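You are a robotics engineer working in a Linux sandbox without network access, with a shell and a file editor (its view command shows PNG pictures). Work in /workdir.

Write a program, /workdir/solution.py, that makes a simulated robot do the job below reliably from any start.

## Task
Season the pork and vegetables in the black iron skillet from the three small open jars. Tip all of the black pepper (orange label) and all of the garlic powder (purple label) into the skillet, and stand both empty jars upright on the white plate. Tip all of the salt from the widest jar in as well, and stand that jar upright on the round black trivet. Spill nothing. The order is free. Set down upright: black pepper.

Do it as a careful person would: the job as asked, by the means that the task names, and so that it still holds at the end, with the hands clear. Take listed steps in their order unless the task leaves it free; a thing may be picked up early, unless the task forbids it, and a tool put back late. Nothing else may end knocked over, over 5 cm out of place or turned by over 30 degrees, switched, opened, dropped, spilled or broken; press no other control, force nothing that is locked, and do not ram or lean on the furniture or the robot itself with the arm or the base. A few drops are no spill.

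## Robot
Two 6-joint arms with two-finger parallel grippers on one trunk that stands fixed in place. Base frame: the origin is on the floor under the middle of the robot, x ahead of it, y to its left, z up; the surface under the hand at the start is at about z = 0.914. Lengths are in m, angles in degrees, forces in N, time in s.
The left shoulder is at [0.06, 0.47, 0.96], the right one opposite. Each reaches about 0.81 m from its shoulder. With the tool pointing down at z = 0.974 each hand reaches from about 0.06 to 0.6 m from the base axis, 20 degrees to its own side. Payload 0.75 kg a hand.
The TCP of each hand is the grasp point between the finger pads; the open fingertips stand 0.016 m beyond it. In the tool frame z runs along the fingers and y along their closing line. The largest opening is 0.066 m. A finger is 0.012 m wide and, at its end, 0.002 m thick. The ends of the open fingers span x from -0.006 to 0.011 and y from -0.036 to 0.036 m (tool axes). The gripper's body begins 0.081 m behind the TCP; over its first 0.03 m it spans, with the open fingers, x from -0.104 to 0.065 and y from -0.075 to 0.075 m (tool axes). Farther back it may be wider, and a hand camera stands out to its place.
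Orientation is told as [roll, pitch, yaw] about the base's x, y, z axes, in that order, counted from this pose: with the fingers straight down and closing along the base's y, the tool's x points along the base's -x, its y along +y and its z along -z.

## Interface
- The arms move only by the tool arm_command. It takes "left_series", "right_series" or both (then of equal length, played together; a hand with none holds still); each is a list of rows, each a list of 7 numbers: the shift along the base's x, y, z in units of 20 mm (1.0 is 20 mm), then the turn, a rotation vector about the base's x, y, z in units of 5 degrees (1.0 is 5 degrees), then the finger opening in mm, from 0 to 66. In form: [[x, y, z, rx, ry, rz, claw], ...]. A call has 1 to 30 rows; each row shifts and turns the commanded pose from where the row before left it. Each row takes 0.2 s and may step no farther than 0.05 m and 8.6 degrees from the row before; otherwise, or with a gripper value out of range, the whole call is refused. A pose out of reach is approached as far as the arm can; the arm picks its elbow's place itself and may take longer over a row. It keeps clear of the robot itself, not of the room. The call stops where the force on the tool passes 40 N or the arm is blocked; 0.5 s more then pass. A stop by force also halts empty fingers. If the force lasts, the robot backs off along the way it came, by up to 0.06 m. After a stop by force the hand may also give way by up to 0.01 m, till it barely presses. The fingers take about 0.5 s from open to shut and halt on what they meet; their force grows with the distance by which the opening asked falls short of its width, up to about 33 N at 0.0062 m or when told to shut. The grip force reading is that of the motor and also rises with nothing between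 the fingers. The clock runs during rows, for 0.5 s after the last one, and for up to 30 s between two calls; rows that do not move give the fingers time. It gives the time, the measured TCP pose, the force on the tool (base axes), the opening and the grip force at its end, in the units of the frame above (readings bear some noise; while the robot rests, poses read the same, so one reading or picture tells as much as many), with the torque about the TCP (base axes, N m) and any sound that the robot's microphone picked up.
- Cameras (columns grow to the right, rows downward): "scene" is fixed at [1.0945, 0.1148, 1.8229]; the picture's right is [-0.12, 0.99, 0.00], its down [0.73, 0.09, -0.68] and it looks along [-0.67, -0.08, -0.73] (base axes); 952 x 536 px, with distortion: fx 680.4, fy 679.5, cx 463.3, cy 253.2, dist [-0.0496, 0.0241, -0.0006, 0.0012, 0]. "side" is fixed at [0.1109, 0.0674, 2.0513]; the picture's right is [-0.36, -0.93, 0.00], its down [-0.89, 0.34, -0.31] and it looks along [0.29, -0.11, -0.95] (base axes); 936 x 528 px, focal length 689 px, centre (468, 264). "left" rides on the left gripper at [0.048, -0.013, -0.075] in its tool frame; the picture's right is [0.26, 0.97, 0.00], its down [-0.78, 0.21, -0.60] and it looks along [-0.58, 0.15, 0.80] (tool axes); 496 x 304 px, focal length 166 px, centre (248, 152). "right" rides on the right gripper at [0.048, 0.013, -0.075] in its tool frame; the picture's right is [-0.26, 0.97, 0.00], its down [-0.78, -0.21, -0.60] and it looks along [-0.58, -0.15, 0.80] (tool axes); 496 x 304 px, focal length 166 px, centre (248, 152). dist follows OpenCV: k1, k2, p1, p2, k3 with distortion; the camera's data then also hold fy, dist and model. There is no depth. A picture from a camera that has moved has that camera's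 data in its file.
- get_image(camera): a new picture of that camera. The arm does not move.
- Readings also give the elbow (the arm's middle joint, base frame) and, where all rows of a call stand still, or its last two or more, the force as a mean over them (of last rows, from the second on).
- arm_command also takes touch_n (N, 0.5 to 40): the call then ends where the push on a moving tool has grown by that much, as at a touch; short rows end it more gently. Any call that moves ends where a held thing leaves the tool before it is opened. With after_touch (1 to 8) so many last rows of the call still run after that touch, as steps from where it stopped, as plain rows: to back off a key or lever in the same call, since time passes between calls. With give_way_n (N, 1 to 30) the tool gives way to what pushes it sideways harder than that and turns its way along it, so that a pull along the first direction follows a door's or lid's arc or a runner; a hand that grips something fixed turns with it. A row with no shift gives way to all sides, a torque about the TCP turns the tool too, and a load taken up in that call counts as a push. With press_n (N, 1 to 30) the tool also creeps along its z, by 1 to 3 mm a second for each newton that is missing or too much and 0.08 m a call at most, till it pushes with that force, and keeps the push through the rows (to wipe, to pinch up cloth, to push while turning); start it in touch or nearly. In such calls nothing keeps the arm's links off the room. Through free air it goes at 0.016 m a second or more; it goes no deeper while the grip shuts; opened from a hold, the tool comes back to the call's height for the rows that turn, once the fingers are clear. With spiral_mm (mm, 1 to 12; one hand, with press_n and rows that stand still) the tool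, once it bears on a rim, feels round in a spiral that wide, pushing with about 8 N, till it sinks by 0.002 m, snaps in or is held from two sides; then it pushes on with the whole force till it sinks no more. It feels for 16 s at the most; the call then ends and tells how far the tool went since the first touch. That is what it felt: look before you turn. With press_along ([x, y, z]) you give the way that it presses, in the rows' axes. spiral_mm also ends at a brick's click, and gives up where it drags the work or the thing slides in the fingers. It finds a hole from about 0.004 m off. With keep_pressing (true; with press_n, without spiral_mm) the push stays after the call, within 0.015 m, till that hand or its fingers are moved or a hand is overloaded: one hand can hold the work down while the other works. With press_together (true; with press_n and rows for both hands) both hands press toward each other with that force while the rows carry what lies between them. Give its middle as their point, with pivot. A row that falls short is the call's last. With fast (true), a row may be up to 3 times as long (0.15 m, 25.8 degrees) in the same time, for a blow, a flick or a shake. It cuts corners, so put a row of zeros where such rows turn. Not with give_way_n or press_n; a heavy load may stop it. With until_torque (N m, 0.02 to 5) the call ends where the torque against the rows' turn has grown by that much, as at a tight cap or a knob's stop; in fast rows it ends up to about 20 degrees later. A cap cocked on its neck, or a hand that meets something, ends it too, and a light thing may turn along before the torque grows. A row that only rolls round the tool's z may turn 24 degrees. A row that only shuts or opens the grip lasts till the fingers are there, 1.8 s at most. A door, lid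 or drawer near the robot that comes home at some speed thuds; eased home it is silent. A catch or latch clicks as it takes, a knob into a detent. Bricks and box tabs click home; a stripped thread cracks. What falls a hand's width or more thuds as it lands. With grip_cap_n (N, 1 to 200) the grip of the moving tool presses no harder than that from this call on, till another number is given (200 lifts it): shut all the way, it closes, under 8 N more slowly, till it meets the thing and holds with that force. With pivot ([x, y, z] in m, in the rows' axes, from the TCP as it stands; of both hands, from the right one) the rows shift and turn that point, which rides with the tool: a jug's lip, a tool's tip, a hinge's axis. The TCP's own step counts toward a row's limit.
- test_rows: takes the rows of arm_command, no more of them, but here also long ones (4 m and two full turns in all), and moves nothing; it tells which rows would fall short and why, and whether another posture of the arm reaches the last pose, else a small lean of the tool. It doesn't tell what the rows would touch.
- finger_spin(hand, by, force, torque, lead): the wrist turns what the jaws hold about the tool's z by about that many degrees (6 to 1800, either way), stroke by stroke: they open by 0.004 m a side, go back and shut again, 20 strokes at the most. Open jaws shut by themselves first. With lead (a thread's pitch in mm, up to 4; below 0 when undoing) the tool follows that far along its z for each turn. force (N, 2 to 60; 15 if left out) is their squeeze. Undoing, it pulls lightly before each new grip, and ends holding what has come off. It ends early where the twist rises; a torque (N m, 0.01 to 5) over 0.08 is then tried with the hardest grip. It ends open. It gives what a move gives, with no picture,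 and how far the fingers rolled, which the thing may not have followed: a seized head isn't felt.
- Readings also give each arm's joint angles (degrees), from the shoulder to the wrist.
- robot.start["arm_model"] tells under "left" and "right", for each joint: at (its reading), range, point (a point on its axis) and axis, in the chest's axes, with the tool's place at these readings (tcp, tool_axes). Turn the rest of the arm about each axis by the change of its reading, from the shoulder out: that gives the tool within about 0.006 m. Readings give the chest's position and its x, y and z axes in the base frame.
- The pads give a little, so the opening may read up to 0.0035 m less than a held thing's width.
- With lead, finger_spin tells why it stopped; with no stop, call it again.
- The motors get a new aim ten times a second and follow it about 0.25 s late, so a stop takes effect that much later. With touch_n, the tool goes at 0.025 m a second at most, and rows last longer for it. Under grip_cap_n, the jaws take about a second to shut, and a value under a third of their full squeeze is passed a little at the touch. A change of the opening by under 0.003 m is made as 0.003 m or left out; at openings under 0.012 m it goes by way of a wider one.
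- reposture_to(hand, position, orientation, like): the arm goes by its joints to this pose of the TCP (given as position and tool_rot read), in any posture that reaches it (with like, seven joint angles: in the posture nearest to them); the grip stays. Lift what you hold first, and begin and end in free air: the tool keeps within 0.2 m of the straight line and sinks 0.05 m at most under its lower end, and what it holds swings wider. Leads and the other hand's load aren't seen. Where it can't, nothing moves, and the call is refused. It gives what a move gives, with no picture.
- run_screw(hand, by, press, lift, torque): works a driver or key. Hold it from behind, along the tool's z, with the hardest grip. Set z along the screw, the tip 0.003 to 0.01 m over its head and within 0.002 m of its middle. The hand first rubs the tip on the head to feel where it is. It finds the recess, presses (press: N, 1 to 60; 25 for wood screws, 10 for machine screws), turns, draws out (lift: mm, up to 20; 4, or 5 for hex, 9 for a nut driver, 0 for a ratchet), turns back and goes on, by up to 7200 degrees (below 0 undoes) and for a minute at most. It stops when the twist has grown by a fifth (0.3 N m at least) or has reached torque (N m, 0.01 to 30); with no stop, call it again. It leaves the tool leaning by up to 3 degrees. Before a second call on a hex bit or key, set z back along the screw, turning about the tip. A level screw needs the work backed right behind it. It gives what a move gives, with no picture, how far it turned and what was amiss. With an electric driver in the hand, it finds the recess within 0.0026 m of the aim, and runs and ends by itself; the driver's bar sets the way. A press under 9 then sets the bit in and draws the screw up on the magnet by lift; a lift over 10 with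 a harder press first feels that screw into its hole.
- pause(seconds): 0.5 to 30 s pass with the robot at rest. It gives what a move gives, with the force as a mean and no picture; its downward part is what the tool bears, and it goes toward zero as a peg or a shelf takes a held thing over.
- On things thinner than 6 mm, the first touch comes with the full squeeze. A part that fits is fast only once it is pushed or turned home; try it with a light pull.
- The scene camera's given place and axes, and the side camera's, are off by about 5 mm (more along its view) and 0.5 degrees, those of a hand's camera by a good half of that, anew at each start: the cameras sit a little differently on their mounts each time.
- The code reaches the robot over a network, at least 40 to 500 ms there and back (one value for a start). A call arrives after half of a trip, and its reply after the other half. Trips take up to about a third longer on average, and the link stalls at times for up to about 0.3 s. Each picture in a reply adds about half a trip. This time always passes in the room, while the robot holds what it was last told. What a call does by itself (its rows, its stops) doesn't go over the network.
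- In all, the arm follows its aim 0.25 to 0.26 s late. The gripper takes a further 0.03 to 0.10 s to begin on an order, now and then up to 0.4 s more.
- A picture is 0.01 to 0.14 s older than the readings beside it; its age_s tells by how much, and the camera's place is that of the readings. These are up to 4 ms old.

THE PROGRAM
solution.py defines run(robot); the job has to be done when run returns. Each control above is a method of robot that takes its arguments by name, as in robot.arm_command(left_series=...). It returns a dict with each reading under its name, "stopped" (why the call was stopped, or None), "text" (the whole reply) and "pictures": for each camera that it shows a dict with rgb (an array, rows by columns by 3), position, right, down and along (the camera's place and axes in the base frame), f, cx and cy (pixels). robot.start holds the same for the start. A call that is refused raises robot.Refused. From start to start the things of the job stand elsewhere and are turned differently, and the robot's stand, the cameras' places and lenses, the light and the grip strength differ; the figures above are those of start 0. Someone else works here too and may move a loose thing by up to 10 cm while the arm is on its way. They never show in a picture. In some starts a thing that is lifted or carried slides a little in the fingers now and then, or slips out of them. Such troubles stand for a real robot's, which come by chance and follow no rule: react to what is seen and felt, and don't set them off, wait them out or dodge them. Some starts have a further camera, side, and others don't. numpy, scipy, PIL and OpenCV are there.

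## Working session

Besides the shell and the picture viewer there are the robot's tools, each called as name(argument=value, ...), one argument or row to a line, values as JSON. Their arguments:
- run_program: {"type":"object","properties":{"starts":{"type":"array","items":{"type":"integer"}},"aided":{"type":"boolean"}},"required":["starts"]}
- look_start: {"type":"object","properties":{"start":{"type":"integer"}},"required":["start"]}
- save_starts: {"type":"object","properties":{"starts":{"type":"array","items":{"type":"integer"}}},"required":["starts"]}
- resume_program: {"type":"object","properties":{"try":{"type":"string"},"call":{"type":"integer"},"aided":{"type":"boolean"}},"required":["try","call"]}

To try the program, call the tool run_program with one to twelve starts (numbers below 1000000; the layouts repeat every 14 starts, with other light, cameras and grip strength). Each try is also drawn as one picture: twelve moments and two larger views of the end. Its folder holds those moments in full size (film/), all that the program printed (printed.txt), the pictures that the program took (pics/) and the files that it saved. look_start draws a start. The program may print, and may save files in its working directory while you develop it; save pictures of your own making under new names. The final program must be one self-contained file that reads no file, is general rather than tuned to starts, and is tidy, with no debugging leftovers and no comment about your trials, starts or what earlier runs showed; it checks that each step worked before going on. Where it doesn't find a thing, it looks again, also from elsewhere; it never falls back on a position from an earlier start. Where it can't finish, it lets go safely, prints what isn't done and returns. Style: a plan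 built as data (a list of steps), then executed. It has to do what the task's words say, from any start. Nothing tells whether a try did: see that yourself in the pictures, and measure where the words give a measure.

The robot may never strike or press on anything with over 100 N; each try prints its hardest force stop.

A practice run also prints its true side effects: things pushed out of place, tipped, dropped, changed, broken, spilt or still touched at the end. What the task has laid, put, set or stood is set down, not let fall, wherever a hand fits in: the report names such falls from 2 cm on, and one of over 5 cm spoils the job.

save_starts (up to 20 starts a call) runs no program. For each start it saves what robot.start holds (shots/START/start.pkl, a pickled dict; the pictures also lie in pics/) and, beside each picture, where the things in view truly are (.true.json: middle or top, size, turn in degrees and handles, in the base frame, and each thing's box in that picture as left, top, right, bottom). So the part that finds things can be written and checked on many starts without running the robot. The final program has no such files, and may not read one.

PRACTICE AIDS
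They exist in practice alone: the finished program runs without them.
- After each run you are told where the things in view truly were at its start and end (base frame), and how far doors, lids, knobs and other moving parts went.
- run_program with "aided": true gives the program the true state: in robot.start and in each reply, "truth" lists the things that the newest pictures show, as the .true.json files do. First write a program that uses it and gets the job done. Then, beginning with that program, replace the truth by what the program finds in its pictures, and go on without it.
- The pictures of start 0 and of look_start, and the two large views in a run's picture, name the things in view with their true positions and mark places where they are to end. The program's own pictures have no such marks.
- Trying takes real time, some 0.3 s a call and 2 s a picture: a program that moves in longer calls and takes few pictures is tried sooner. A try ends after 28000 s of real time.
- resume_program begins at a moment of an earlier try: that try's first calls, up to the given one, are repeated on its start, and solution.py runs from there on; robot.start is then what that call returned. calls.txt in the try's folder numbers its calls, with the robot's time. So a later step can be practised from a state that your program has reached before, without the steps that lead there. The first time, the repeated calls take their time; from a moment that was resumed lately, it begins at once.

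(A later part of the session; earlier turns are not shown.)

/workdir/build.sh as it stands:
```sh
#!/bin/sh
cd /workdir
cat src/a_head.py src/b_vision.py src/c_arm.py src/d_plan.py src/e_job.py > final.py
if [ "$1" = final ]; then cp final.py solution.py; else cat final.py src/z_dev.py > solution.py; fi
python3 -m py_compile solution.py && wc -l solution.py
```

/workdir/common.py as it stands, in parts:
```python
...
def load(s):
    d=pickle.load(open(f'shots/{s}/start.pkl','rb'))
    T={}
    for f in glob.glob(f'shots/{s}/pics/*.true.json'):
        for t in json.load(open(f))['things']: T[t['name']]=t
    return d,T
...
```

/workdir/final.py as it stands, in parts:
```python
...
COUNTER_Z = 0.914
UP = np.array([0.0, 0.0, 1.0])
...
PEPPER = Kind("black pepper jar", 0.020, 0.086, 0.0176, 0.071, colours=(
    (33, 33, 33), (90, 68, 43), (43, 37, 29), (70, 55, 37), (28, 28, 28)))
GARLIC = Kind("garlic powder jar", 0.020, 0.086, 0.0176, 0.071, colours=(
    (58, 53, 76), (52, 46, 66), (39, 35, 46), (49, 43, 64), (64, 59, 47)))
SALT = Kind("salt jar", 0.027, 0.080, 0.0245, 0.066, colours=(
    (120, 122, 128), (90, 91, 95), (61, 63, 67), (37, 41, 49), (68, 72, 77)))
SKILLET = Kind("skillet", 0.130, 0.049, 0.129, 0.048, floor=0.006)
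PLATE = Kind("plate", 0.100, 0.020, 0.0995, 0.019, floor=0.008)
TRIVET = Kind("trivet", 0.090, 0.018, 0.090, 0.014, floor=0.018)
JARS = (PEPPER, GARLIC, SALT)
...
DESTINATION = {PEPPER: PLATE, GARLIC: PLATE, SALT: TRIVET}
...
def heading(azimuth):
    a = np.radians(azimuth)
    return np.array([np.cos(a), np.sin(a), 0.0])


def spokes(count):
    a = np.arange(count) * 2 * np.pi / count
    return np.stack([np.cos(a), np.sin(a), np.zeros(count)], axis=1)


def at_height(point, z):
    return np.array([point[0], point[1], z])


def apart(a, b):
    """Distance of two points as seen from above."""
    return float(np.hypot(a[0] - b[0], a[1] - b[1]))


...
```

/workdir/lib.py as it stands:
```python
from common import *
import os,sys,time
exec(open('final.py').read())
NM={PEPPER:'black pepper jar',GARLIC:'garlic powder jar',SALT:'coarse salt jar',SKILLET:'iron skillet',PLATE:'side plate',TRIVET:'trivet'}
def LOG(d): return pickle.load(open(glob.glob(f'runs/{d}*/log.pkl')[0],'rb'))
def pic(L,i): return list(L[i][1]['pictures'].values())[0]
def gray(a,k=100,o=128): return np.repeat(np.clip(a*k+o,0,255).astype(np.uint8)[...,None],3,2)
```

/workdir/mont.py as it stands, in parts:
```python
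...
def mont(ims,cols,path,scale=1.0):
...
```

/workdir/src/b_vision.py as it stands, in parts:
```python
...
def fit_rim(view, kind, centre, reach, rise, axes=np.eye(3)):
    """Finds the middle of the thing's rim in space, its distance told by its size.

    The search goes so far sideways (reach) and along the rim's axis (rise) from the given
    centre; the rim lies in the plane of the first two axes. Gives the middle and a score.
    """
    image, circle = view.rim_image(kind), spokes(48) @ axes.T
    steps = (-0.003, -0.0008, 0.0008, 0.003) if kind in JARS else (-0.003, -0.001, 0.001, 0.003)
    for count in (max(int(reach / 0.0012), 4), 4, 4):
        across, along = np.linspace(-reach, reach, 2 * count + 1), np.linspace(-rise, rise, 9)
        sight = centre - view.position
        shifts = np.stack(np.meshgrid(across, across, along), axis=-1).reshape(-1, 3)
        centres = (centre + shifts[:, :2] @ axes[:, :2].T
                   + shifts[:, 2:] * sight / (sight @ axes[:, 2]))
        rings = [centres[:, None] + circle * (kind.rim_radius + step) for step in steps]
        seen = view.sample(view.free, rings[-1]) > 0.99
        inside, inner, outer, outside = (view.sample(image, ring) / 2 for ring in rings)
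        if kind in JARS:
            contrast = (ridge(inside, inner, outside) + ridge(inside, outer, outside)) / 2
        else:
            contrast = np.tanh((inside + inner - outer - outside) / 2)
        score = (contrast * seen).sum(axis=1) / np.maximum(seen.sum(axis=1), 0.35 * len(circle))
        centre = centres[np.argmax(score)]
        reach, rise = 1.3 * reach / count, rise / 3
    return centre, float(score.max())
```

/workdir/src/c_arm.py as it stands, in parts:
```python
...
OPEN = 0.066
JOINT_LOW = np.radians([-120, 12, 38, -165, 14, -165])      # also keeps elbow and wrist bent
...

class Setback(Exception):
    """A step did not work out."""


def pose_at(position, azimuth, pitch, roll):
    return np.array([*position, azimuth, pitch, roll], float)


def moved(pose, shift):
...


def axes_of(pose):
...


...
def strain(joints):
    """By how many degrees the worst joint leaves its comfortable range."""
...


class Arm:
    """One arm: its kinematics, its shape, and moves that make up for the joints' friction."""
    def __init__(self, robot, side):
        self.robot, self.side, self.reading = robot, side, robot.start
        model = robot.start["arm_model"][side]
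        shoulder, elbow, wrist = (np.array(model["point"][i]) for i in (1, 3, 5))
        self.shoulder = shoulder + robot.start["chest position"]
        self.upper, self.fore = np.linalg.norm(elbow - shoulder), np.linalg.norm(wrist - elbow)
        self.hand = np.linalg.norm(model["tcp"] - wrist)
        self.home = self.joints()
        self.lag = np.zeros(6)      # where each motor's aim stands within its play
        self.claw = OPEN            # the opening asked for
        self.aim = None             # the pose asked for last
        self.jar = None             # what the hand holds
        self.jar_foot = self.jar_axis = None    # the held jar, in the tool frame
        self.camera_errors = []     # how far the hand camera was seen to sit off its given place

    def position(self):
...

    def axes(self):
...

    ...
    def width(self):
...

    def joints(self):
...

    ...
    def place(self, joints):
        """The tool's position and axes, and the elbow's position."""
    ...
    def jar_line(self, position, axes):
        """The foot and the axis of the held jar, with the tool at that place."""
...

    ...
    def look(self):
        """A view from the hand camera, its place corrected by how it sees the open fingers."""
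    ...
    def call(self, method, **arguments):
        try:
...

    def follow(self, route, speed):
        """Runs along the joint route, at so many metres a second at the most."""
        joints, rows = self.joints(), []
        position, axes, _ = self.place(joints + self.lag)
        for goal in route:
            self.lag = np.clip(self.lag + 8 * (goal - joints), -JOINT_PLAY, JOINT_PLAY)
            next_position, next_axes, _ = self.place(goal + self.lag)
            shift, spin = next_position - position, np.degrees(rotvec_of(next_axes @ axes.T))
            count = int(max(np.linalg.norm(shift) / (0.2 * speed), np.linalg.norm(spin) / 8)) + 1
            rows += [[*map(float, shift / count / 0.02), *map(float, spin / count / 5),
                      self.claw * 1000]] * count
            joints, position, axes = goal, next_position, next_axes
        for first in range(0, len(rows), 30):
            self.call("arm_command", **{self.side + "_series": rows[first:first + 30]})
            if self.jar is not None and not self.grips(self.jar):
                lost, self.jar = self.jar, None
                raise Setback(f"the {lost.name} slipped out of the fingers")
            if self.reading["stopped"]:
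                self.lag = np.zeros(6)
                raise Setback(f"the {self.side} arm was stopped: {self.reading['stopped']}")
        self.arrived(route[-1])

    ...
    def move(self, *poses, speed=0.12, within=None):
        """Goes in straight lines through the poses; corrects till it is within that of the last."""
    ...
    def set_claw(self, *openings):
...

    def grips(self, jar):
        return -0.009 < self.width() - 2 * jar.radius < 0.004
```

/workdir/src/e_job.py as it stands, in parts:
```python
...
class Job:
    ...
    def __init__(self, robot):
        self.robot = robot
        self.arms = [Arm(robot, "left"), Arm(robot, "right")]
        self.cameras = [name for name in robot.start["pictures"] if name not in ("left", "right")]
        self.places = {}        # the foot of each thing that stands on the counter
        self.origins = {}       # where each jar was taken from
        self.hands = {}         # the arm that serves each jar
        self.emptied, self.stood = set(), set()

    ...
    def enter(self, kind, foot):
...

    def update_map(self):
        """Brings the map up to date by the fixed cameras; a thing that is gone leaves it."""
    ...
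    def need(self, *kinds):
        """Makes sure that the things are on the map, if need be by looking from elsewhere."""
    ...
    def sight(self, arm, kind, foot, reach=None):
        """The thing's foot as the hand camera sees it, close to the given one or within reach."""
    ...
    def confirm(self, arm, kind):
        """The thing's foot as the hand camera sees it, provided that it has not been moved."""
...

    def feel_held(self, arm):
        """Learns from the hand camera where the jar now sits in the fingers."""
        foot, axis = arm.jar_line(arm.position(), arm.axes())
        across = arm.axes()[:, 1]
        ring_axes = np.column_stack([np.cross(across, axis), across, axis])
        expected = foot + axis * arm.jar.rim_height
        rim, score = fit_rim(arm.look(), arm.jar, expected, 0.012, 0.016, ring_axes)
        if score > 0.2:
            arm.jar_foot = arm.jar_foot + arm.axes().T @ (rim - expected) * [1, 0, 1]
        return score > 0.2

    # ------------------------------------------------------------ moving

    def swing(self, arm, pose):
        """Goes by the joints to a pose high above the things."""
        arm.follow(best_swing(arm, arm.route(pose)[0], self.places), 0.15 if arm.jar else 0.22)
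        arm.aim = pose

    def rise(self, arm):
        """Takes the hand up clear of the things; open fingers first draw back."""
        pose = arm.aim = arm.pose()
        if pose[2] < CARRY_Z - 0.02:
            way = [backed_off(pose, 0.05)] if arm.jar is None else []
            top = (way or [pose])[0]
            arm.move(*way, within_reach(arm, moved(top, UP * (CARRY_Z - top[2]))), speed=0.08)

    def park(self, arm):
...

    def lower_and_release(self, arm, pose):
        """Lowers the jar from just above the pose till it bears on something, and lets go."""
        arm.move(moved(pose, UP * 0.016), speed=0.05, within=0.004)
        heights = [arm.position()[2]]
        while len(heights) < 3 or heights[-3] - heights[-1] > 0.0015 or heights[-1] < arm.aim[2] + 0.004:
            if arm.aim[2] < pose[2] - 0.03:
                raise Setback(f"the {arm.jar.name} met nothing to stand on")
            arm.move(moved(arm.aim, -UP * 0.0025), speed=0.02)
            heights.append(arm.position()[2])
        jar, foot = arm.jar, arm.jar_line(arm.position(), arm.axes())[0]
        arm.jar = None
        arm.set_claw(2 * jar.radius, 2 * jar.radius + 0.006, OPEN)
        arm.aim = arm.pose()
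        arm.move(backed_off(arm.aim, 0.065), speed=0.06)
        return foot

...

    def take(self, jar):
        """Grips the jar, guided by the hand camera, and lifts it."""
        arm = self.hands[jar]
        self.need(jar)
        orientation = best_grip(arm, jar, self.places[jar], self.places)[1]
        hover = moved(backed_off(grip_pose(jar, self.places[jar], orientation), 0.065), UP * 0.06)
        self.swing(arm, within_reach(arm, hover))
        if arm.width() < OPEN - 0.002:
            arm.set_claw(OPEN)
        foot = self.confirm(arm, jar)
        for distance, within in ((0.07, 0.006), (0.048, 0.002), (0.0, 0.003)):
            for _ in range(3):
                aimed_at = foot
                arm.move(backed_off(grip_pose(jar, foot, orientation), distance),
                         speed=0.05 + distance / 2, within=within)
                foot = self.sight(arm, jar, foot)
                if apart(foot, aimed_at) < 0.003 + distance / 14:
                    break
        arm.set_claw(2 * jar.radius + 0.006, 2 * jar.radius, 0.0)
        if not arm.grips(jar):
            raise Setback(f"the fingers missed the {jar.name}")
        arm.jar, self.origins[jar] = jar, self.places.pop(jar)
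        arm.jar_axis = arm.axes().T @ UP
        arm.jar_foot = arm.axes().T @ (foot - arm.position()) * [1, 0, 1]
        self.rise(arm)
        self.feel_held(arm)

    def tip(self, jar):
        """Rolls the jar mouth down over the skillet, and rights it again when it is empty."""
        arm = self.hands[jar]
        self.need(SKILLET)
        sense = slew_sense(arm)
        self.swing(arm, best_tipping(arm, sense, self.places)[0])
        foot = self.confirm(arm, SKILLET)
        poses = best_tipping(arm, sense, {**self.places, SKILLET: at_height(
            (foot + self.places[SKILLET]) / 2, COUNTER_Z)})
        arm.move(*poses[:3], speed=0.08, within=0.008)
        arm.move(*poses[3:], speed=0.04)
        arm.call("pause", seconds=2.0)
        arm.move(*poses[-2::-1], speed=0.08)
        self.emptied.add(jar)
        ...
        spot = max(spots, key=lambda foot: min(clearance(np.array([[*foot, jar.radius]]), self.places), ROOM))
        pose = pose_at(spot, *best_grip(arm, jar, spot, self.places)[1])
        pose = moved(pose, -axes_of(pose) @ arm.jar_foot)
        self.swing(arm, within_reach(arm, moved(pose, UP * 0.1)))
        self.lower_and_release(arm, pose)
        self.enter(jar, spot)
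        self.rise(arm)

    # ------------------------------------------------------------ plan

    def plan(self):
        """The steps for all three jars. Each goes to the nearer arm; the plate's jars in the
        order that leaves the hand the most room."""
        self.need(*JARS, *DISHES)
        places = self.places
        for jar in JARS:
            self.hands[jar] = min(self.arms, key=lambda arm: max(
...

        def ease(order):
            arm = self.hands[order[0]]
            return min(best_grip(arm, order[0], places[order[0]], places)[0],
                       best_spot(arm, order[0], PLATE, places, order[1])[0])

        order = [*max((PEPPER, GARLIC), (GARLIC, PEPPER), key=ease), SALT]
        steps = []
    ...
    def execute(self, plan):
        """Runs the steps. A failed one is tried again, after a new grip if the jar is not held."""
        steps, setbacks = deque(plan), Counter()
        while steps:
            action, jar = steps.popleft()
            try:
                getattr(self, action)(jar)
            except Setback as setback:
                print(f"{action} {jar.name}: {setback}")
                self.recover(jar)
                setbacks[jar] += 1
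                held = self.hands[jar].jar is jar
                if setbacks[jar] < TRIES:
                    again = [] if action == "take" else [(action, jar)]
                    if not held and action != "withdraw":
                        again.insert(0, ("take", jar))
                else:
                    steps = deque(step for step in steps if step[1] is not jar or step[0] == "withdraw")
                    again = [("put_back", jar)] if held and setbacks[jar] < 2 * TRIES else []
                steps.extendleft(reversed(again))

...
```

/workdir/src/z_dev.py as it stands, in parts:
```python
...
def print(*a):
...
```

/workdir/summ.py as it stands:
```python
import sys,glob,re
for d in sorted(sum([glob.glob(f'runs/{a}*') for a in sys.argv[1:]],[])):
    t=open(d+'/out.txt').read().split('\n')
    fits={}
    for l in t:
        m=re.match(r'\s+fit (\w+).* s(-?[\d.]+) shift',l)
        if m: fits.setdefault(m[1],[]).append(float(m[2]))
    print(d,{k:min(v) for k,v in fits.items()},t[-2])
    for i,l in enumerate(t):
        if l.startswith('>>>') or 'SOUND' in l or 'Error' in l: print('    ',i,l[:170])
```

```bash
cd /workdir; python3 summ.py 007; f=runs/007_start1/out.txt; n=$(grep -n ">>> tip salt" $f | cut -d: -f1); sed -n "$((n-42)),$((n+3))p" $f | cut -c1-170
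```

```text
runs/007_start0 {'black': 0.46, 'skillet': 0.73, 'plate': 0.55, 'garlic': 0.52, 'salt': 0.45, 'trivet': 0.62} cpu 38.985929703000004
     216 >>> All three jars are emptied and stand in place.
runs/007_start1 {'garlic': 0.44, 'skillet': 0.71, 'plate': 0.64, 'black': 0.45, 'salt': 0.25} cpu 203.421270287
     177 >>> tip salt jar: the salt jar slipped out of the fingers
     220 >>> take salt jar: not found: salt jar
     261 >>> take salt jar: not found: salt jar
     302 >>> take salt jar: not found: salt jar
     343 >>> take salt jar: not found: salt jar
     384 >>> take salt jar: not found: salt jar
     386 >>> Not done: the salt jar is not emptied; the salt jar does not stand on the trivet
runs/007_start2 {'black': 0.29, 'skillet': 0.68, 'plate': 0.56, 'garlic': 0.49, 'salt': 0.62, 'trivet': 0.47} cpu 40.576531805
     233 >>> All three jars are emptied and stand in place.
runs/007_start3 {'black': 0.43, 'skillet': 0.7, 'plate': 0.6, 'garlic': 0.62, 'salt': 0.41, 'trivet': 0.65} cpu 49.599595500999996
     176 >>> take salt jar: the salt jar slipped out of the fingers
     248 >>> All three jars are emptied and stand in place.
runs/007_start4 {'black': 0.41, 'skillet': 0.66, 'plate': 0.68, 'garlic': 0.56, 'salt': 0.65, 'trivet': 0.81} cpu 39.047286663
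     235 >>> All three jars are emptied and stand in place.
runs/007_start8 {'black': 0.41, 'skillet': 0.64, 'plate': 0.68, 'garlic': 0.54, 'salt': 0.66, 'trivet': 0.15} cpu 44.648320853
     168 >>> take salt jar: the salt jar slipped out of the fingers
     217 >>> stand salt jar: the hand camera does not see the trivet where it was
     257 >>> All three jars are emptied and stand in place.
83 stand/lower_and_release/move/follow t150.3 l 1 d [ 1.8 -0.6  0.5] at [0.5226 0.3322 0.9795] F [-5.5, 2.7, 2.1] w 0.036 
      TRUE black pepper jar [0.519, 0.33, 0.967] tilt 1
84 stand/lower_and_release/move/follow t151.3 l 2 d [-0.3  2.6 -4.7] at [0.5236 0.3326 0.9782] F [1.1, -0.6, 5.8] w 0.036 
      TRUE black pepper jar [0.52, 0.331, 0.966] tilt 1
85 stand/lower_and_release/move/follow t152.3 l 2 d [-1.1 -1.5 -4.1] at [0.5231 0.3327 0.9752] F [0.8, -0.6, 6.1] w 0.036 
      TRUE black pepper jar [0.519, 0.331, 0.963] tilt 1
86 stand/lower_and_release/move/follow t153.2 l 1 d [-0.   0.3 -3.6] at [0.5235 0.3321 0.9749] F [3.2, 2.3, 9.5] w 0.036 
87 stand/lower_and_release/move/follow t154.3 l 2 d [ 0.1  2.8 -5.8] at [0.5239 0.3324 0.9747] F [-5.0, -2.5, 10.7] w 0.036 
88 stand/lower_and_release/set_claw t157.2 l 5 d [0. 0. 0.] at [0.5238 0.3324 0.975 ] F [-4.1, 0.0, -1.0] w 0.0661 
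89 stand/lower_and_release/move/follow t159.6 l 9 d [-42.   23.6  61.1] at [0.4837 0.3579 1.0142] F [14.2, -2.4, -2.1] w 0.0661 
90 stand/sight/look pic left
      fit black pepper jar s0.71 shift [-1.1  0.5  3.6] err [0.  4.7 4.6]
91 stand/rise/move/follow t162.3 l 9 d [-27.3  18.1  68.1] at [0.4552 0.3768 1.0787] F [2.4, -1.9, -9.6] w 0.0661 
92 withdraw/park/follow t169.0 l 30 d [-152.5 -179.3  113.3] at [0.3017 0.198  1.2061] F [-11.1, 13.1, -18.0] w 0.0661 
93 withdraw/park/follow t170.0 l 2 d [-7.6 -1.   4.5] at [0.2951 0.1964 1.2085] F [-4.6, 5.5, -7.6] w 0.0661 
94 take/need/update_map/fixed_views pic scene
95 take/need/update_map/fixed_views pic side
96 take/swing/follow t178.6 r 30 d [254.3 111.4 -44.6] at [ 0.5513 -0.3618  1.1092] F [-18.8, -3.4, -8.8] w 0.0661 
97 take/swing/follow t183.6 r 22 d [119.5  84.9 -51.3] at [ 0.6727 -0.2759  1.056 ] F [-13.4, -3.9, -1.3] w 0.0661 
98 take/confirm/sight/look pic right
      locate salt jar [ 0.7099 -0.247   0.914 ] err [4. 0. 0.]
      fit salt jar s0.48 shift [-0.3 -0.1  3.1] err [ 3.6 -0.1  3.1]
99 take/move/follow t189.7 r 6 d [ -3.1  -3.7 -47.6] at [ 0.6696 -0.2758  1.0073] F [10.8, 3.2, 5.9] w 0.0661 
100 take/move/follow t191.0 r 3 d [ 3.8 -0.6 37.6] at [ 0.675  -0.2777  1.0194] F [3.3, 0.5, -6.8] w 0.0661 
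101 take/sight/look pic right
      fit salt jar s0.56 shift [-1.9 -0.7  0.4] err [ 1.7 -0.8  3.6]
102 take/move/follow t192.7 r 4 d [  8.9  13.3 -38.9] at [ 0.6805 -0.2664  1.0056] F [-23.8, -6.3, -2.9] w 0.0661 
103 take/move/follow t193.6 r 1 d [ 2.  -3.4 -4.9] at [ 0.6824 -0.2662  1.0016] F [-25.9, -5.1, -5.2] w 0.0661 
104 take/sight/look pic right
      fit salt jar s0.50 shift [ 0.7  0.5 -1.3] err [ 2.3 -0.3  2.2]
105 take/move/follow t195.7 r 6 d [ 26.   22.8 -36.1] at [ 0.7096 -0.2481  0.9644] F [-30.8, -7.8, -5.1] w 0.0661 
106 take/sight/look pic right
      fit salt jar s0.55 shift [-2.7  0.1  0.9] err [-0.4 -0.1  3.1]
107 take/set_claw t197.9 r 5 d [0. 0. 0.] at [ 0.7101 -0.2468  0.9641] F [1.1, -0.9, 4.5] w 0.0508 
108 take/rise/move/follow t201.1 r 13 d [-44.4 -18.  135.1] at [ 0.6717 -0.26    1.0665] F [0.7, 0.6, -11.1] w 0.0455 
      TRUE coarse salt jar [0.676, -0.255, 1.024] tilt 2
109 take/feel_held/look pic right
      fit salt jar s0.25 shift [  8.8   2.  -12.5] err [ 1.9 -5.5 23. ]
110 tip/need/update_map/fixed_views pic scene
111 tip/need/update_map/fixed_views pic side
112 tip/swing/follow t206.9 r 16 d [-147.5  233.6    0.9] at [ 0.5254 -0.0261  1.0746] F [26.8, 20.3, 7.2] w 0.0448 
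      TRUE coarse salt jar [0.528, -0.022, 1.03] tilt 4
>>> tip salt jar: the salt jar slipped out of the fingers
113 recover/set_claw t208.3 r 3 d [0. 0. 0.] at [ 0.5244 -0.0262  1.0784] F [23.1, 16.9, 6.9] w 0.0658 
      TRUE coarse salt jar [0.57, 0.041, 0.947] tilt 90
114 take/need/update_map/fixed_views pic scene
```

```bash
cd /workdir; for s in 3 8; do f=runs/007_start$s/out.txt; n=$(grep -n ">>> take salt" $f | cut -d: -f1); sed -n "$((n-7)),$((n+8))p" $f | cut -c1-170; echo; done; python3 - <<'E'
from lib import *
for s in (1,3,8):
    L=LOG(f'007_start{s}')
    for i,(t,r) in enumerate(L):
        if r.get('stopped'): print(s,i,t,r['stopped'],'|',r['text'][:400]); 
E
```

```text
      fit salt jar s0.62 shift [-0.7  2.7 -0.9] err [-2.6 -4.   5.8]
106 take/move/follow t211.2 r 6 d [ 28.1  19.7 -34.1] at [ 0.6485 -0.3531  0.9682] F [-19.1, -2.9, -0.6] w 0.066 
107 take/sight/look pic right
      fit salt jar s0.60 shift [-0.8 -0.1 -1.3] err [-3.4 -4.   4.4]
108 take/set_claw t213.8 r 5 d [0. 0. 0.] at [ 0.6501 -0.3522  0.9683] F [-13.8, -0.5, -0.1] w 0.052 
109 take/rise/move/follow t217.3 r 13 d [ -4.1  -0.2 128.2] at [ 0.6519 -0.352   1.0552] F [-4.6, -0.5, -3.5] w 0.0 stopped in row 12 (right hand): the held thing left th
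      TRUE coarse salt jar [0.654, -0.348, 0.954] tilt 0
>>> take salt jar: the salt jar slipped out of the fingers
110 recover/set_claw t218.9 r 3 d [0. 0. 0.] at [ 0.652  -0.3521  1.0554] F [-5.3, -0.9, -2.9] w 0.0659 
111 take/need/update_map/fixed_views pic scene
112 take/need/update_map/fixed_views pic side
113 take/swing/follow t225.7 r 6 d [-41.5 -15.5   6.4] at [ 0.6137 -0.365   1.0511] F [21.9, 1.9, 4.5] w 0.0659 
114 take/confirm/sight/look pic right
      locate salt jar [ 0.656  -0.3488  0.914 ] err [ 2. -1.  0.]
      fit salt jar s0.53 shift [-3.9 -2.   6.2] err [-1.9 -2.8  6.2]
115 take/move/follow t232.2 r 6 d [  0.2 -10.2 -51.9] at [ 0.6092 -0.3765  1.0224] F [3.3, 0.8, 6.6] w 0.0659 

      fit salt jar s0.92 shift [0.7 0.2 1.3] err [-6.2  1.9 -6.7]
102 take/move/follow t218.5 r 6 d [  7.9  34.8 -33.3] at [ 0.5297 -0.1686  0.9548] F [-17.0, -6.9, 0.2] w 0.0661 
103 take/sight/look pic right
      fit salt jar s0.83 shift [1.1 1.2 1.3] err [-5.2  3.2 -5.3]
104 take/set_claw t220.9 r 5 d [0. 0. 0.] at [ 0.5315 -0.168   0.9551] F [-8.0, -4.4, 0.5] w 0.0514 
105 take/rise/move/follow t224.4 r 13 d [ -3.8  -1.7 139.4] at [ 0.5332 -0.1663  1.0519] F [3.1, 2.0, 1.9] w 0.0 stopped in row 11 (right hand): the held thing left the t
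      TRUE coarse salt jar [0.54, -0.16, 0.954] tilt 0
>>> take salt jar: the salt jar slipped out of the fingers
106 recover/set_claw t226.1 r 3 d [0. 0. 0.] at [ 0.5331 -0.1665  1.0516] F [6.8, 2.1, 4.5] w 0.0661 
107 recover/rise/move/follow t228.2 r 7 d [ -9.4 -36.1  14.5] at [ 0.5269 -0.2016  1.0564] F [21.4, 6.1, 5.3] w 0.0661 
108 take/need/update_map/fixed_views pic scene
109 take/need/update_map/fixed_views pic side
110 take/swing/follow t233.8 r 3 d [ 5.5 -6.  22.4] at [ 0.5313 -0.2082  1.0738] F [1.0, 1.7, -6.5] w 0.0661 
111 take/confirm/sight/look pic right
      locate salt jar [ 0.5377 -0.1677  0.914 ] err [-2. -8.  0.]
      fit salt jar s0.92 shift [-2.8  3.5 -9.3] err [-5.1 -4.2 -9.3]

3 109 take/rise/move/follow stopped in row 12 (right hand): the held thing left the tool; the commanded pose is now the measured one | t: 217.3
left_position: [0.3005, 0.4712, 1.1664]
left_tool_rot: [-0.3, 0.9, 0.0]
left_contact_force: [5.6, 0.9, 7.7]
left_moment: [-0.01, 0.41, -0.03]
left_width: 0.0658
left_grasp_force: 0.1
left_joint angles: [-0.5, -18.4, 0.0, 88.4, 0.3, 110.9, -0.4]
left_elbow: [0.022, 0.47, 1.2631]
right_position: [0.6519, -0.352, 1.0552]
right_tool_rot: [0.4, 44.7, -148.7]
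right_contact_force: [-4.6, -0.5, -
8 105 take/rise/move/follow stopped in row 11 (right hand): the held thing left the tool; the commanded pose is now the measured one | t: 224.4
left_position: [0.3058, 0.4687, 1.1555]
left_tool_rot: [-0.1, 1.7, -0.4]
left_contact_force: [-2.4, -0.5, -2.8]
left_moment: [0.05, -0.32, 0.01]
left_width: 0.0658
left_grasp_force: 0.0
left_joint angles: [0.2, -17.6, 0.0, 89.9, 0.1, 109.5, -0.2]
left_elbow: [0.0258, 0.47, 1.2642]
right_position: [0.5332, -0.1663, 1.0519]
right_tool_rot: [0.3, 44.8, -103.9]
right_contact_force: [3.1, 2.0,
```

```bash
cd /workdir; python3 - <<'E'
from lib import *
for s in (0,1,2,3,4,8):
    L=LOG(f'007_start{s}'); o=[]
    for i,(t,r) in enumerate(L):
        if t=='take/set_claw' or t.startswith('take/rise'):
            h='left' if r['left_width']<0.06 else 'right'
            o.append('%s%d w%.1f f%.0f'%(h[0],i,r[h+'_width']*1000,r[h+'_grasp_force']))
    print(s,o)
L=LOG('007_start1'); ims=[pic(L,i)['rgb'][40:260,130:380] for i in(106,109)]
L=LOG('007_start3'); ims+=[pic(L,i)['rgb'][40:260,130:380] for i in(107,114)]
mont(ims,4,'v/a.png',1.4)
E
cat runs/007_start3/calls.txt | sed -n 105,112p | cut -c1-200
```

```text
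0 ['l14 w36.0 f33', 'l15 w36.0 f34', 'l58 w37.1 f33', 'l59 w37.1 f33', 'r104 w50.0 f33', 'r105 w50.0 f33']
1 ['l17 w37.8 f33', 'l18 w32.5 f33', 'l59 w36.0 f33', 'l60 w36.0 f33', 'r107 w50.8 f33', 'r108 w45.5 f32']
2 ['l18 w37.4 f33', 'l19 w37.4 f34', 'l63 w38.2 f33', 'l64 w38.0 f33', 'r107 w51.1 f33', 'r108 w51.1 f33']
3 ['l14 w35.7 f33', 'l15 w35.7 f32', 'l59 w37.7 f33', 'l60 w37.7 f33', 'r108 w52.0 f33', 'r109 w0.0 f26', 'r121 w52.5 f33', 'r122 w52.5 f33']
4 ['l20 w35.3 f32', 'l21 w35.3 f33', 'l64 w36.0 f33', 'l65 w36.0 f33', 'r113 w51.8 f33', 'r114 w51.8 f33']
8 ['l16 w36.4 f33', 'l17 w36.4 f34', 'l57 w37.4 f32', 'l58 w37.4 f34', 'r104 w51.4 f33', 'r105 w0.0 f26', 'r118 w51.4 f33', 'r119 w51.4 f33']
105 209.1 s get_image
106 211.2 s arm_command
107 211.3 s get_image
108 213.8 s arm_command
109 217.3 s arm_command
110 218.9 s arm_command
111 219.0 s get_image
112 219.3 s get_image
```

View /workdir/v/a.png

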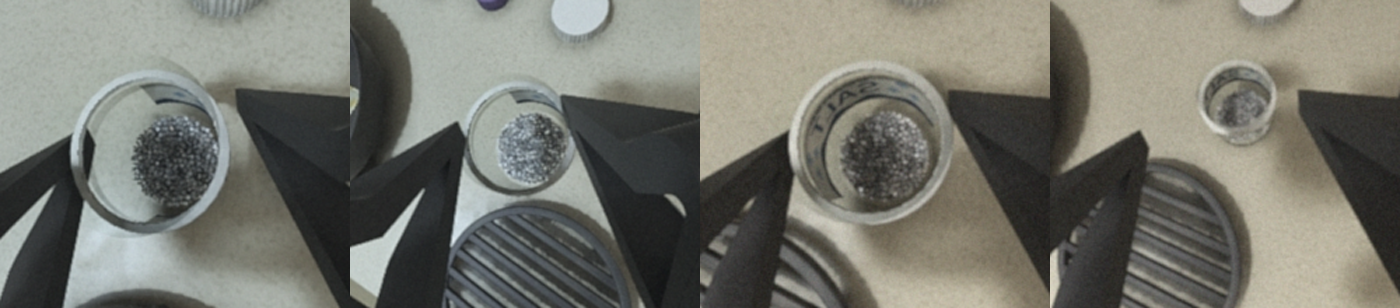

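```bash
cd /workdir; cat > crop_held.py <<'E'
from lib import *
ims=[]
for d in sorted(sum([glob.glob(f'runs/{a}*') for a in sys.argv[2:]],[])):
    L=pickle.load(open(d+'/log.pkl','rb'))
    for i,(t,r) in enumerate(L):
        if t in sys.argv[1].split(','):
            im=pic(L,i)['rgb'][75:225,175:325].copy(); cv2.putText(im,d.split('start')[1]+':%d'%i,(2,12),0,0.4,(255,255,0),1); ims.append(im)
mont(ims,9,'v/a.png',1.1)
E
python3 crop_held.py stand/feel_held/look 007; grep -A8 "take/set_claw" runs/007_start1/out.txt | head -12 | cut -c1-150; grep -B12 -A1 ">>> stand salt" runs/007_start8/out.txt | cut -c1-170
```

```text
17 take/set_claw t32.8 l 5 d [0. 0. 0.] at [0.6973 0.2239 0.9734] F [-22.6, 7.1, 0.8] w 0.0378 
18 take/rise/move/follow t36.1 l 13 d [-43.8  19.7 125.7] at [0.6612 0.2385 1.071 ] F [11.0, -3.3, -4.3] w 0.0325 
      TRUE garlic powder jar [0.67, 0.231, 1.025] tilt 5
19 take/feel_held/look pic left
      TRUE garlic powder jar [0.67, 0.231, 1.028] tilt 5
      fit garlic powder jar s0.44 shift [  6.6  -2.4 -14.3] err [-2.8  5.5 18.3]
20 tip/need/update_map/fixed_views pic scene
21 tip/need/update_map/fixed_views pic side
22 tip/swing/follow t40.8 l 10 d [ -91.3 -165.3   -3.5] at [0.5702 0.0743 1.071 ] F [26.1, -15.4, 6.8] w 0.0325 
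--
59 take/set_claw t103.1 l 5 d [0. 0. 0.] at [0.6985 0.403  0.9698] F [-8.8, -0.5, 0.2] w 0.036 
60 take/rise/move/follow t106.0 l 11 d [  0.2  -0.2 104.6] at [0.7002 0.402  1.073 ] F [-24.6, 0.1, -8.8] w 0.036 
      TRUE coarse salt jar [0.531, -0.008, 1.079] tilt 13
130 tip/move/follow t275.2 r 3 d [-19.3  -1.5  -0.3] at [ 0.5099 -0.0069  1.0781] F [-5.7, -5.4, -11.4] w 0.0514 
      TRUE coarse salt jar [0.509, -0.008, 1.077] tilt 4
131 stand/need/update_map/fixed_views pic scene
132 stand/need/update_map/fixed_views pic side
133 stand/swing/follow t284.0 r 29 d [-109.7 -404.2   -1.4] at [ 0.3985 -0.4137  1.1048] F [11.1, 0.7, 2.9] w 0.0514 
      TRUE coarse salt jar [0.399, -0.418, 1.101] tilt 5
134 stand/feel_held/look pic right
      fit salt jar s0.66 shift [-1.7 -1.3 -0. ] err [-4.1  1.8 -1.8]
135 stand/confirm/sight/look pic right
      locate trivet [ 0.4671 -0.369   0.914 ] err [ 3. -3.  0.]
      fit trivet s0.15 shift [-15.1   1.3   2.2] err [-12.   -1.7   2.2]
>>> stand salt jar: the hand camera does not see the trivet where it was
136 stand/need/update_map/fixed_views pic scene
```

View /workdir/v/a.png

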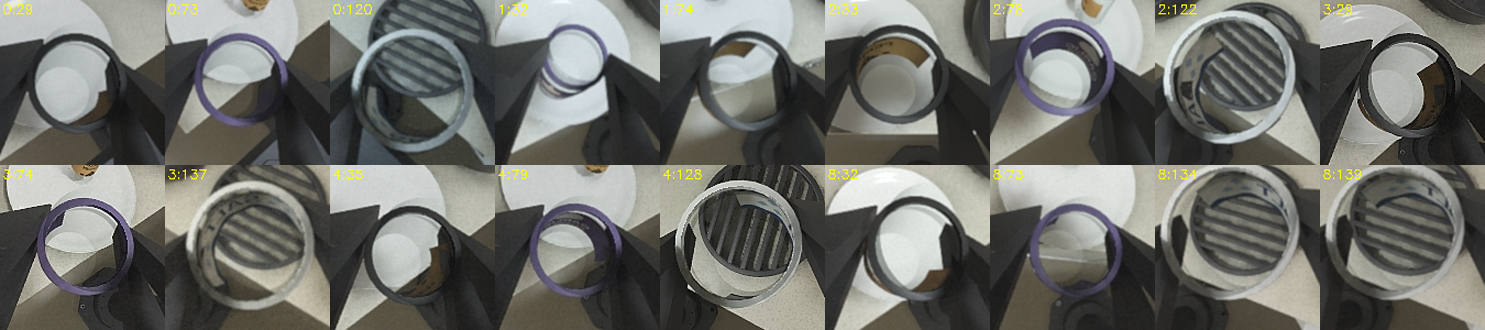

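```bash
cd /workdir; cat > src/d_plan.py <<'E'


# ---------------------------------------------------------------- planning of moves

# The planner weighs risks: touching one thing counts as 1, and staying ROOM clear of it as 0.
ROOM = 0.03
GRIP_PITCHES = ((0.0, 50), (0.06, 44))          # price, pitch
GRIP_DEPTHS = ((0.0, 0.03), (0.25, 0.02))       # price, depth of the grip under the jar's ring
SLEWS = (13, 19, 26, 34, 44)    # the hand stays this far off the arm's plane, so the wrist stays bent
CARRY_Z = 1.07
PLATE_SPOT = 0.036              # each of the two jars stands this far from the plate's middle
TIPPING = ((0, 0), (40, 13), (75, 29), (110, 42), (140, 53), (172, 64))     # roll, fall in pitch


def nearness(gap):
    return max(1 - gap / ROOM, 0.0) ** 2


def crowding(balls, places):
    """The risk that the balls touch the things at their places."""
    total = 0.0
    for kind, foot in places.items():
        out = np.hypot(balls[:, 0] - foot[0], balls[:, 1] - foot[1]) - kind.radius
        if kind is SKILLET:
            out = np.maximum(out, -0.025 - out)
        up = balls[:, 2] - foot[2] - kind.height
        gap = np.where((out > 0) & (up > 0), np.hypot(out, up), np.maximum(out, up))
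        total += nearness((gap - balls[:, 3]).min())
    return total


def risk(arm, route, places, opening, carrying=False):
    """The risk of touching things along the joint route, or of straining the joints."""
    balls = np.vstack([arm.balls(joints, opening) for joints in route])
    total = (crowding(balls, places) + nearness((balls[:, 2] - balls[:, 3]).min() - COUNTER_Z)
             + strain(route) / 25)
    if carrying:
        lines = [arm.jar_line(*arm.place(joints)[:2]) for joints in route]
        total += crowding(np.array([[*(foot + axis * height), arm.jar.radius] for foot, axis in lines
                                    for height in (0.015, 0.04, 0.06)]), places)
    return total


def others(places, kind):
    return {other: foot for other, foot in places.items() if other is not kind}


def backed_off(pose, distance):
    return moved(pose, -distance * axes_of(pose)[:, 2])


def grips(arm, jar, foot):
    """Prices and poses of the hand at a jar standing there, counted from the jar's foot."""
    if arm.jar is jar:
        pitch = np.degrees(np.arcsin(-arm.jar_axis[2]))
        for slew in SLEWS:
            pose = pose_at(np.zeros(3), arm.bearing(foot) + arm.sense * slew, pitch, arm.sense * 180)
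            yield 0.003 * abs(slew - 19), moved(pose, -axes_of(pose) @ arm.jar_foot)
        return
    for (price, pitch), (extra, depth), slew, sense in product(GRIP_PITCHES, GRIP_DEPTHS, SLEWS, (1, -1)):
        pose = pose_at(UP * (jar.rim_height - depth), arm.bearing(foot) + sense * slew, pitch, sense * 180)
        yield price + extra + 0.003 * abs(slew - 19), backed_off(pose, -0.003)


def best_grip(arm, jar, foot, places):
    """The risk and the pose, counted from the jar's foot, of the best way in and out around it."""
    least, best = np.inf, None
    for price, grip in sorted(grips(arm, jar, foot), key=lambda choice: choice[0]):
        if price < least:
            pose = moved(grip, foot)
            total = price + risk(arm, arm.route(backed_off(pose, 0.07), pose), others(places, jar), OPEN)
            if total < least:
                least, best = total, grip
    return least, best


def best_spot(arm, jar, dish, places, follower=None):
    """The risk and the offset from the dish's foot of the best place for a jar on it.

    A jar that is to follow has to stay easy to reach, and needs the opposite place.
    """
    def value(offset):
        spot = places[dish] + offset
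        total = best_grip(arm, jar, spot, places)[0]
        total += sum(3 * nearness(apart(spot, foot) - jar.radius - kind.radius)
                     for kind, foot in others(places, jar).items() if kind in JARS)
        if follower is not None:
            later = {**places, jar: spot}
            total += best_grip(arm, follower, places[follower], later)[0]
            total += best_grip(arm, follower, places[dish] + offset * [-1, -1, 1], later)[0]
        return total

    offsets = (spokes(12) * PLATE_SPOT if dish is PLATE else np.zeros((1, 3))) + UP * dish.floor
    return min(((value(offset), offset) for offset in offsets), key=lambda choice: choice[0])


def within_reach(arm, pose):
    """The pose, drawn toward the shoulder as far as the elbow needs."""
    for _ in range(30):
        if arm.route(pose)[0][2] >= JOINT_LOW[2]:
            break
        pose = moved(pose, -0.005 * heading(arm.bearing(pose)))
    return pose


def best_tipping(arm, places):
    """Poses that roll the held jar from upright to mouth down over the skillet."""
    bearing = arm.bearing(places[SKILLET])
    upright = np.degrees(np.arcsin(-arm.jar_axis[2]))
    mouth = arm.jar_foot + arm.jar.rim_height * arm.jar_axis

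    def poses(slew, short, extra):
        landing = at_height(places[SKILLET] - short * heading(bearing), CARRY_Z + extra)
        result = []
        for roll, fall in TIPPING:
            pose = pose_at(landing, bearing + arm.sense * slew, upright - fall, arm.sense * (180 - roll))
            lean = axes_of(pose) @ arm.jar_axis * [1, 1, 0]
            throw = 0.036 * lean / max(np.linalg.norm(lean), 0.6)   # how far the grains fly on
            pose = moved(pose, -throw - axes_of(pose) @ mouth * [1, 1, 0])
            result.append(within_reach(arm, pose) if roll < 100 else pose)
        return result

    def value(choice):
        slew, short, extra = choice
        return (risk(arm, arm.route(*poses(*choice))[::2], places, arm.width(), carrying=True)
                + 4 * short + 6 * extra + 0.003 * slew)

    return poses(*min(product((15, 22, 30), (0.0, 0.02, 0.04), (0.0, 0.02, 0.04)), key=value))


def best_swing(arm, goal, places):
    """A joint route to the goal, arched upward as far as the things beneath require."""
    start = arm.joints()
    share = np.linspace(0, 1, int(np.degrees(np.abs(goal - start).max()) / 3) + 4)
    share = (share - 0.08 * np.sin(2 * np.pi * share))[:, None]
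    arch = np.minimum(np.minimum(share, 1 - share) * 5, 1) * np.eye(6)[1]
    routes = [start + share * (goal - start) + arch * np.radians(lift) for lift in (0, 4, 8, 14)]
    risks = [risk(arm, route[1:-1], places, arm.width(), arm.jar is not None) + 0.02 * index
             for index, route in enumerate(routes)]
    return routes[int(np.argmin(risks))][1:]
E
python3 - <<'E'
s=open('src/c_arm.py').read()
s=s.replace('''class Setback(Exception):
    """A step did not work out."""
''','''class Setback(Exception):
    """A step did not work out. The remedy names steps to take before it is tried again."""

    def __init__(self, reason, remedy=()):
        super().__init__(reason)
        self.remedy = remedy
''')
s=s.replace('''        self.camera_errors = []''','''        self.sense = 1              # to which side of the arm's plane the hand points with it
        self.camera_errors = []''')
s=s.replace('''            if self.jar is not None and not self.grips(self.jar):''','''            if self.jar is not None and self.width() < self.jar.radius:''')
s=s.replace('''
    def grips(self, jar):
        return -0.009 < self.width() - 2 * jar.radius < 0.004
''','')
open('src/c_arm.py','w').write(s)

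s=open('src/b_vision.py').read()
s=s.replace('''    for count in (max(int(reach / 0.0012), 4), 4, 4):
        across, along = np.linspace(-reach, reach, 2 * count + 1), np.linspace(-rise, rise, 9)
''','''    for count, levels in ((int(reach / 0.0012), int(rise / 0.004)), (4, 3), (4, 3)):
        across = np.linspace(-reach, reach, 2 * count + 1)
        along = np.linspace(-rise, rise, 2 * levels + 1)
''')
s=s.replace("reach, rise = 1.3 * reach / count, rise / 3","reach, rise = 1.3 * reach / count, 1.3 * rise / levels")
open('src/b_vision.py','w').write(s)

s=open('src/e_job.py').read()
a=s.index("    def feel_held(self, arm):"); b=s.index("    # ------------------------------------------------------------ moving")
s=s[:a]+'''    def watch_grip(self, arm):
        """Learns from the hand camera how the jar sits in the fingers; true if still firmly."""
        jar = arm.jar
        foot, axis = arm.jar_line(arm.position(), arm.axes())
        across = arm.axes()[:, 1]
        ring_axes = np.column_stack([np.cross(across, axis), across, axis])
        rim, score = fit_rim(arm.look(), jar, foot + axis * (jar.rim_height - 0.008), 0.015, 0.028, ring_axes)
        if score > 0.25:
            arm.jar_foot = arm.axes().T @ (rim - axis * jar.rim_height - arm.position()) * [1, 0, 1]
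        depth = jar.rim_height + arm.jar_foot @ arm.jar_axis
        return depth > 0.009 and arm.width() > self.widths[jar] - 0.003

'''+s[b:]
s=s.replace('''        self.hands = {} ''','''        self.widths = {}        # how wide each jar was in a fresh grip
        self.hands = {} ''')
a=s.index("    def take(self, jar):"); b=s.index("    # ------------------------------------------------------------ plan")
s=s[:a]+'''    def take(self, jar):
        """Grips the jar, guided by the hand camera, and lifts it."""
        arm = self.hands[jar]
        self.need(jar)
        grip = best_grip(arm, jar, self.places[jar], self.places)[1]
        self.swing(arm, within_reach(arm, moved(backed_off(grip, 0.07), self.places[jar] + UP * 0.07)))
        foot = self.confirm(arm, jar)
        for distance, within in ((0.085, 0.007), (0.062, 0.0025), (0.0, 0.003)):
            for _ in range(3):
                aimed_at = foot
                arm.move(moved(backed_off(grip, distance), foot), speed=0.05 + distance / 2, within=within)
                foot = self.sight(arm, jar, foot)
                if apart(foot, aimed_at) < 0.003 + distance / 20:
                    break
        arm.set_claw(2 * jar.radius + 0.006, 2 * jar.radius, 0.0)
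        if abs(arm.width() - 2 * jar.radius + 0.002) > 0.006:
            raise Setback(f"the fingers missed the {jar.name}")
        arm.jar, arm.sense = jar, np.sign(grip[5])
        arm.jar_axis = arm.axes().T @ UP
        arm.jar_foot = arm.axes().T @ (foot - arm.position()) * [1, 0, 1]
        self.origins[jar], self.widths[jar] = self.places[jar], arm.width()
        self.rise(arm)
        del self.places[jar]
        if not self.watch_grip(arm):
            raise Setback(f"the {jar.name} has slid in the fingers", remedy=("put_back",))

    def tip(self, jar):
        """Rolls the jar mouth down over the skillet, and rights it again when it is empty."""
        arm = self.hands[jar]
        self.need(SKILLET)
        self.swing(arm, best_tipping(arm, self.places)[0])
        if not self.watch_grip(arm):
            raise Setback(f"the {jar.name} has slid in the fingers", remedy=("put_back", "take"))
        foot = self.confirm(arm, SKILLET)
        poses = best_tipping(arm, {**self.places, SKILLET: at_height(
            (foot + self.places[SKILLET]) / 2, COUNTER_Z)})
        arm.move(*poses[:3], speed=0.08, within=0.008)
        arm.move(*poses[3:], speed=0.04)
        arm.call("pause", seconds=2.0)
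        arm.move(*poses[-2::-1], speed=0.08)
        self.emptied.add(jar)

    def stand(self, jar):
        """Sets the jar down on its dish and checks that it stands upright there."""
        arm, dish = self.hands[jar], DESTINATION[jar]
        self.need(dish)
        follower = next((other for other in JARS if other is not jar and other not in self.stood
                         and DESTINATION[other] is dish and other in self.places), None)
        offset = best_spot(arm, jar, dish, self.places, follower)[1]
        spot = self.places[dish] + offset
        grip = best_grip(arm, jar, spot, self.places)[1]
        self.swing(arm, within_reach(arm, moved(grip, spot + UP * 0.1 - 0.12 * heading(grip[3]))))
        self.watch_grip(arm)
        grip = best_grip(arm, jar, spot, self.places)[1]
        middle = self.confirm(arm, dish)
        pose = moved(grip, at_height(middle, COUNTER_Z) + offset)
        arm.move(within_reach(arm, moved(pose, UP * 0.1)), moved(pose, UP * 0.04), speed=0.08, within=0.007)
        middle = at_height(self.sight(arm, dish, middle), COUNTER_Z)
        foot = self.lower_and_release(arm, moved(grip, middle + offset))
        self.enter(jar, spot)
        foot = self.sight(arm, jar, foot)
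        if apart(foot, middle) > dish.radius - jar.radius - 0.01:
            raise Setback(f"the {jar.name} does not stand well on the {dish.name}")
        self.stood.add(jar)
        self.rise(arm)

    def put_back(self, jar):
        """Stands the jar on a free place at or close to where it came from."""
        arm = self.hands[jar]
        self.update_map()
        spots = [self.origins[jar] + spoke * distance for distance in (0, 0.04, 0.08) for spoke in spokes(8)]
        spot = min(spots, key=lambda foot: crowding(np.array([[*foot, 0.005]]), self.places))
        pose = moved(best_grip(arm, jar, spot, self.places)[1], spot)
        self.swing(arm, within_reach(arm, moved(pose, UP * 0.1)))
        arm.move(moved(pose, UP * 0.04), speed=0.08)
        self.lower_and_release(arm, pose)
        self.enter(jar, spot)
        self.rise(arm)

    def withdraw(self, jar):
        """Takes the jar's arm back to where it started."""
        self.park(self.hands[jar])

'''+s[b:]
s=s.replace("arm.move(backed_off(arm.aim, 0.065), speed=0.06)","arm.move(backed_off(arm.aim, 0.07), speed=0.06)")
s=s.replace("way = [backed_off(pose, 0.05)] if arm.jar is None else []","way = [backed_off(pose, 0.05)] if arm.jar is None and pose[2] < 1.0 else []")
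s=s.replace('''            return min(best_grip(arm, order[0], places[order[0]], places)[0],
                       best_spot(arm, order[0], PLATE, places, order[1])[0])

        order = [*max((PEPPER, GARLIC), (GARLIC, PEPPER), key=ease), SALT]''','''            return (best_grip(arm, order[0], places[order[0]], places)[0]
                    + best_spot(arm, order[0], PLATE, places, order[1])[0])

        order = [*min((PEPPER, GARLIC), (GARLIC, PEPPER), key=hazard), SALT]''').replace("def ease(order)","def hazard(order)")
s=s.replace('''                    again = [] if action == "take" else [(action, jar)]
                    if not held and action != "withdraw":
                        again.insert(0, ("take", jar))
''','''                    before = setback.remedy if held else ("take",) * (action in ("tip", "stand"))
                    after = () if action == ("take" if held and not before else "put_back" if not held else "") else (action,)
                    again = [(step, jar) for step in (*before, *after)]
''')
open('src/e_job.py','w').write(s)
E
./build.sh
cat > simplan.py <<'E'
from lib import *
def true_places(T): return {k:at_height(np.array(T[n]['centre'])-([0.0625,0,0] if k is SKILLET else 0),COUNTER_Z) for k,n in NM.items()}
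class R: pass
def gaps(arm,route,pl,op):
    balls=np.vstack([arm.balls(j,op) for j in route]); o=''
    for k,f in pl.items():
        g=(1-np.sqrt(crowding(balls,{k:f})))*ROOM*1000
        if g<17: o+=' %s%d'%(k.name[:2],g)
    return o+(' st%d'%strain(route) if strain(route)>1 else '')
for s in range(14):
    d,T=load(s); r=R(); r.start=d; pl=true_places(T); t0=time.time()
    L,Rr=Arm(r,'left'),Arm(r,'right')
    opts=[(best_grip(L,a,pl[a],pl)[0]+best_spot(L,a,PLATE,pl,b)[0],a.name,a,b) for a,b in((PEPPER,GARLIC),(GARLIC,PEPPER))]
    _,_,a,b=min(opts); out='%d'%s
    for arm,j,dish,f in((L,a,PLATE,b),(L,b,PLATE,None),(Rr,SALT,TRIVET,None)):
        arm.jar=None
        m,g=best_grip(arm,j,pl[j],pl); A=axes_of(g); p=moved(g,pl.pop(j))
        out+=' | %s g(%d,%d,%d)%s'%(j.name[:3],g[3]-arm.bearing(p),g[4],g[2]*1000,gaps(arm,arm.route(backed_off(p,0.07),p),pl,OPEN))
        arm.jar=j; arm.jar_foot=-A.T@g[:3]; arm.jar_axis=A.T@UP; arm.sense=np.sign(g[5])
        tp=best_tipping(arm,pl); out+=' T z%.2f%s'%(tp[-1][2],gaps(arm,arm.route(*tp),pl,2*j.radius))
        ms,off=best_spot(arm,j,dish,pl,f); sp=pl[dish]+off; g=best_grip(arm,j,sp,pl)[1]; p=moved(g,sp)
        lo=within_reach(arm,moved(g,sp+UP*0.1-0.12*heading(g[3])))
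        out+=' S%s L%s'%(gaps(arm,arm.route(backed_off(p,0.07),p),others(pl,dish),OPEN),gaps(arm,arm.route(lo,within_reach(arm,moved(p,UP*0.1))),pl,0.04))
        pl[j]=sp
    print(out,'%.1fs'%(time.time()-t0))
E
python3 simplan.py
```

```text
1114 solution.py
0 | gar g(-43,50,38) sk15 T z1.07 S L | bla g(-18,50,38) T z1.07 S L | sal g(25,50,33) T z1.07 S L 4.0s
1 | gar g(-18,44,48) T z1.09 S L | bla g(-18,50,38) T z1.07 S L | sal g(-12,50,33) st3 T z1.07 st44 S L 3.9s
2 | gar g(18,50,38) T z1.07 S L | bla g(18,50,38) T z1.07 S L | sal g(33,50,33) T z1.07 S L 3.4s
3 | bla g(-18,50,38) T z1.07 st2 S L | gar g(-25,50,38) T z1.07 st2 S L | sal g(18,50,33) T z1.07 S L 3.4s
4 | bla g(-18,50,38) T z1.07 S L | gar g(-18,50,38) T z1.07 S L | sal g(18,50,33) T z1.07 S L 3.9s
5 | gar g(-33,50,38) T z1.07 S L | bla g(-18,50,38) T z1.07 S L | sal g(18,50,33) T z1.07 S L 4.0s
6 | gar g(43,50,38) T z1.07 S L | bla g(-25,50,38) T z1.07 S L | sal g(-12,50,33) T z1.07 S L 3.5s
7 | gar g(-18,50,38) T z1.07 S L | bla g(-18,50,38) T z1.07 S L | sal g(-18,50,33) T z1.07 S L 3.3s
8 | bla g(-18,50,38) T z1.07 S L | gar g(18,50,38) T z1.07 S L | sal g(43,50,33) T z1.07 S L 4.1s
9 | gar g(-18,50,38) T z1.07 S L | bla g(18,50,38) T z1.07 S L | sal g(43,50,33) T z1.07 S L 4.1s
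10 | bla g(-25,50,38) T z1.07 S L | gar g(18,50,38) T z1.07 S L | sal g(25,50,33) T z1.07 S L 4.1s
11 | bla g(-18,50,38) T z1.07 S L | gar g(-18,50,38) T z1.07 S L | sal g(25,50,33) T z1.07 S L 3.7s
12 | gar g(18,50,38) T z1.07 S L | bla g(-18,50,38) T z1.07 S L | sal g(25,50,33) T z1.07 S L 4.3s
13 | gar g(-33,50,38) T z1.07 S L | bla g(-18,50,38) T z1.07 S L | sal g(33,50,33) T z1.07 S L 4.0s
```

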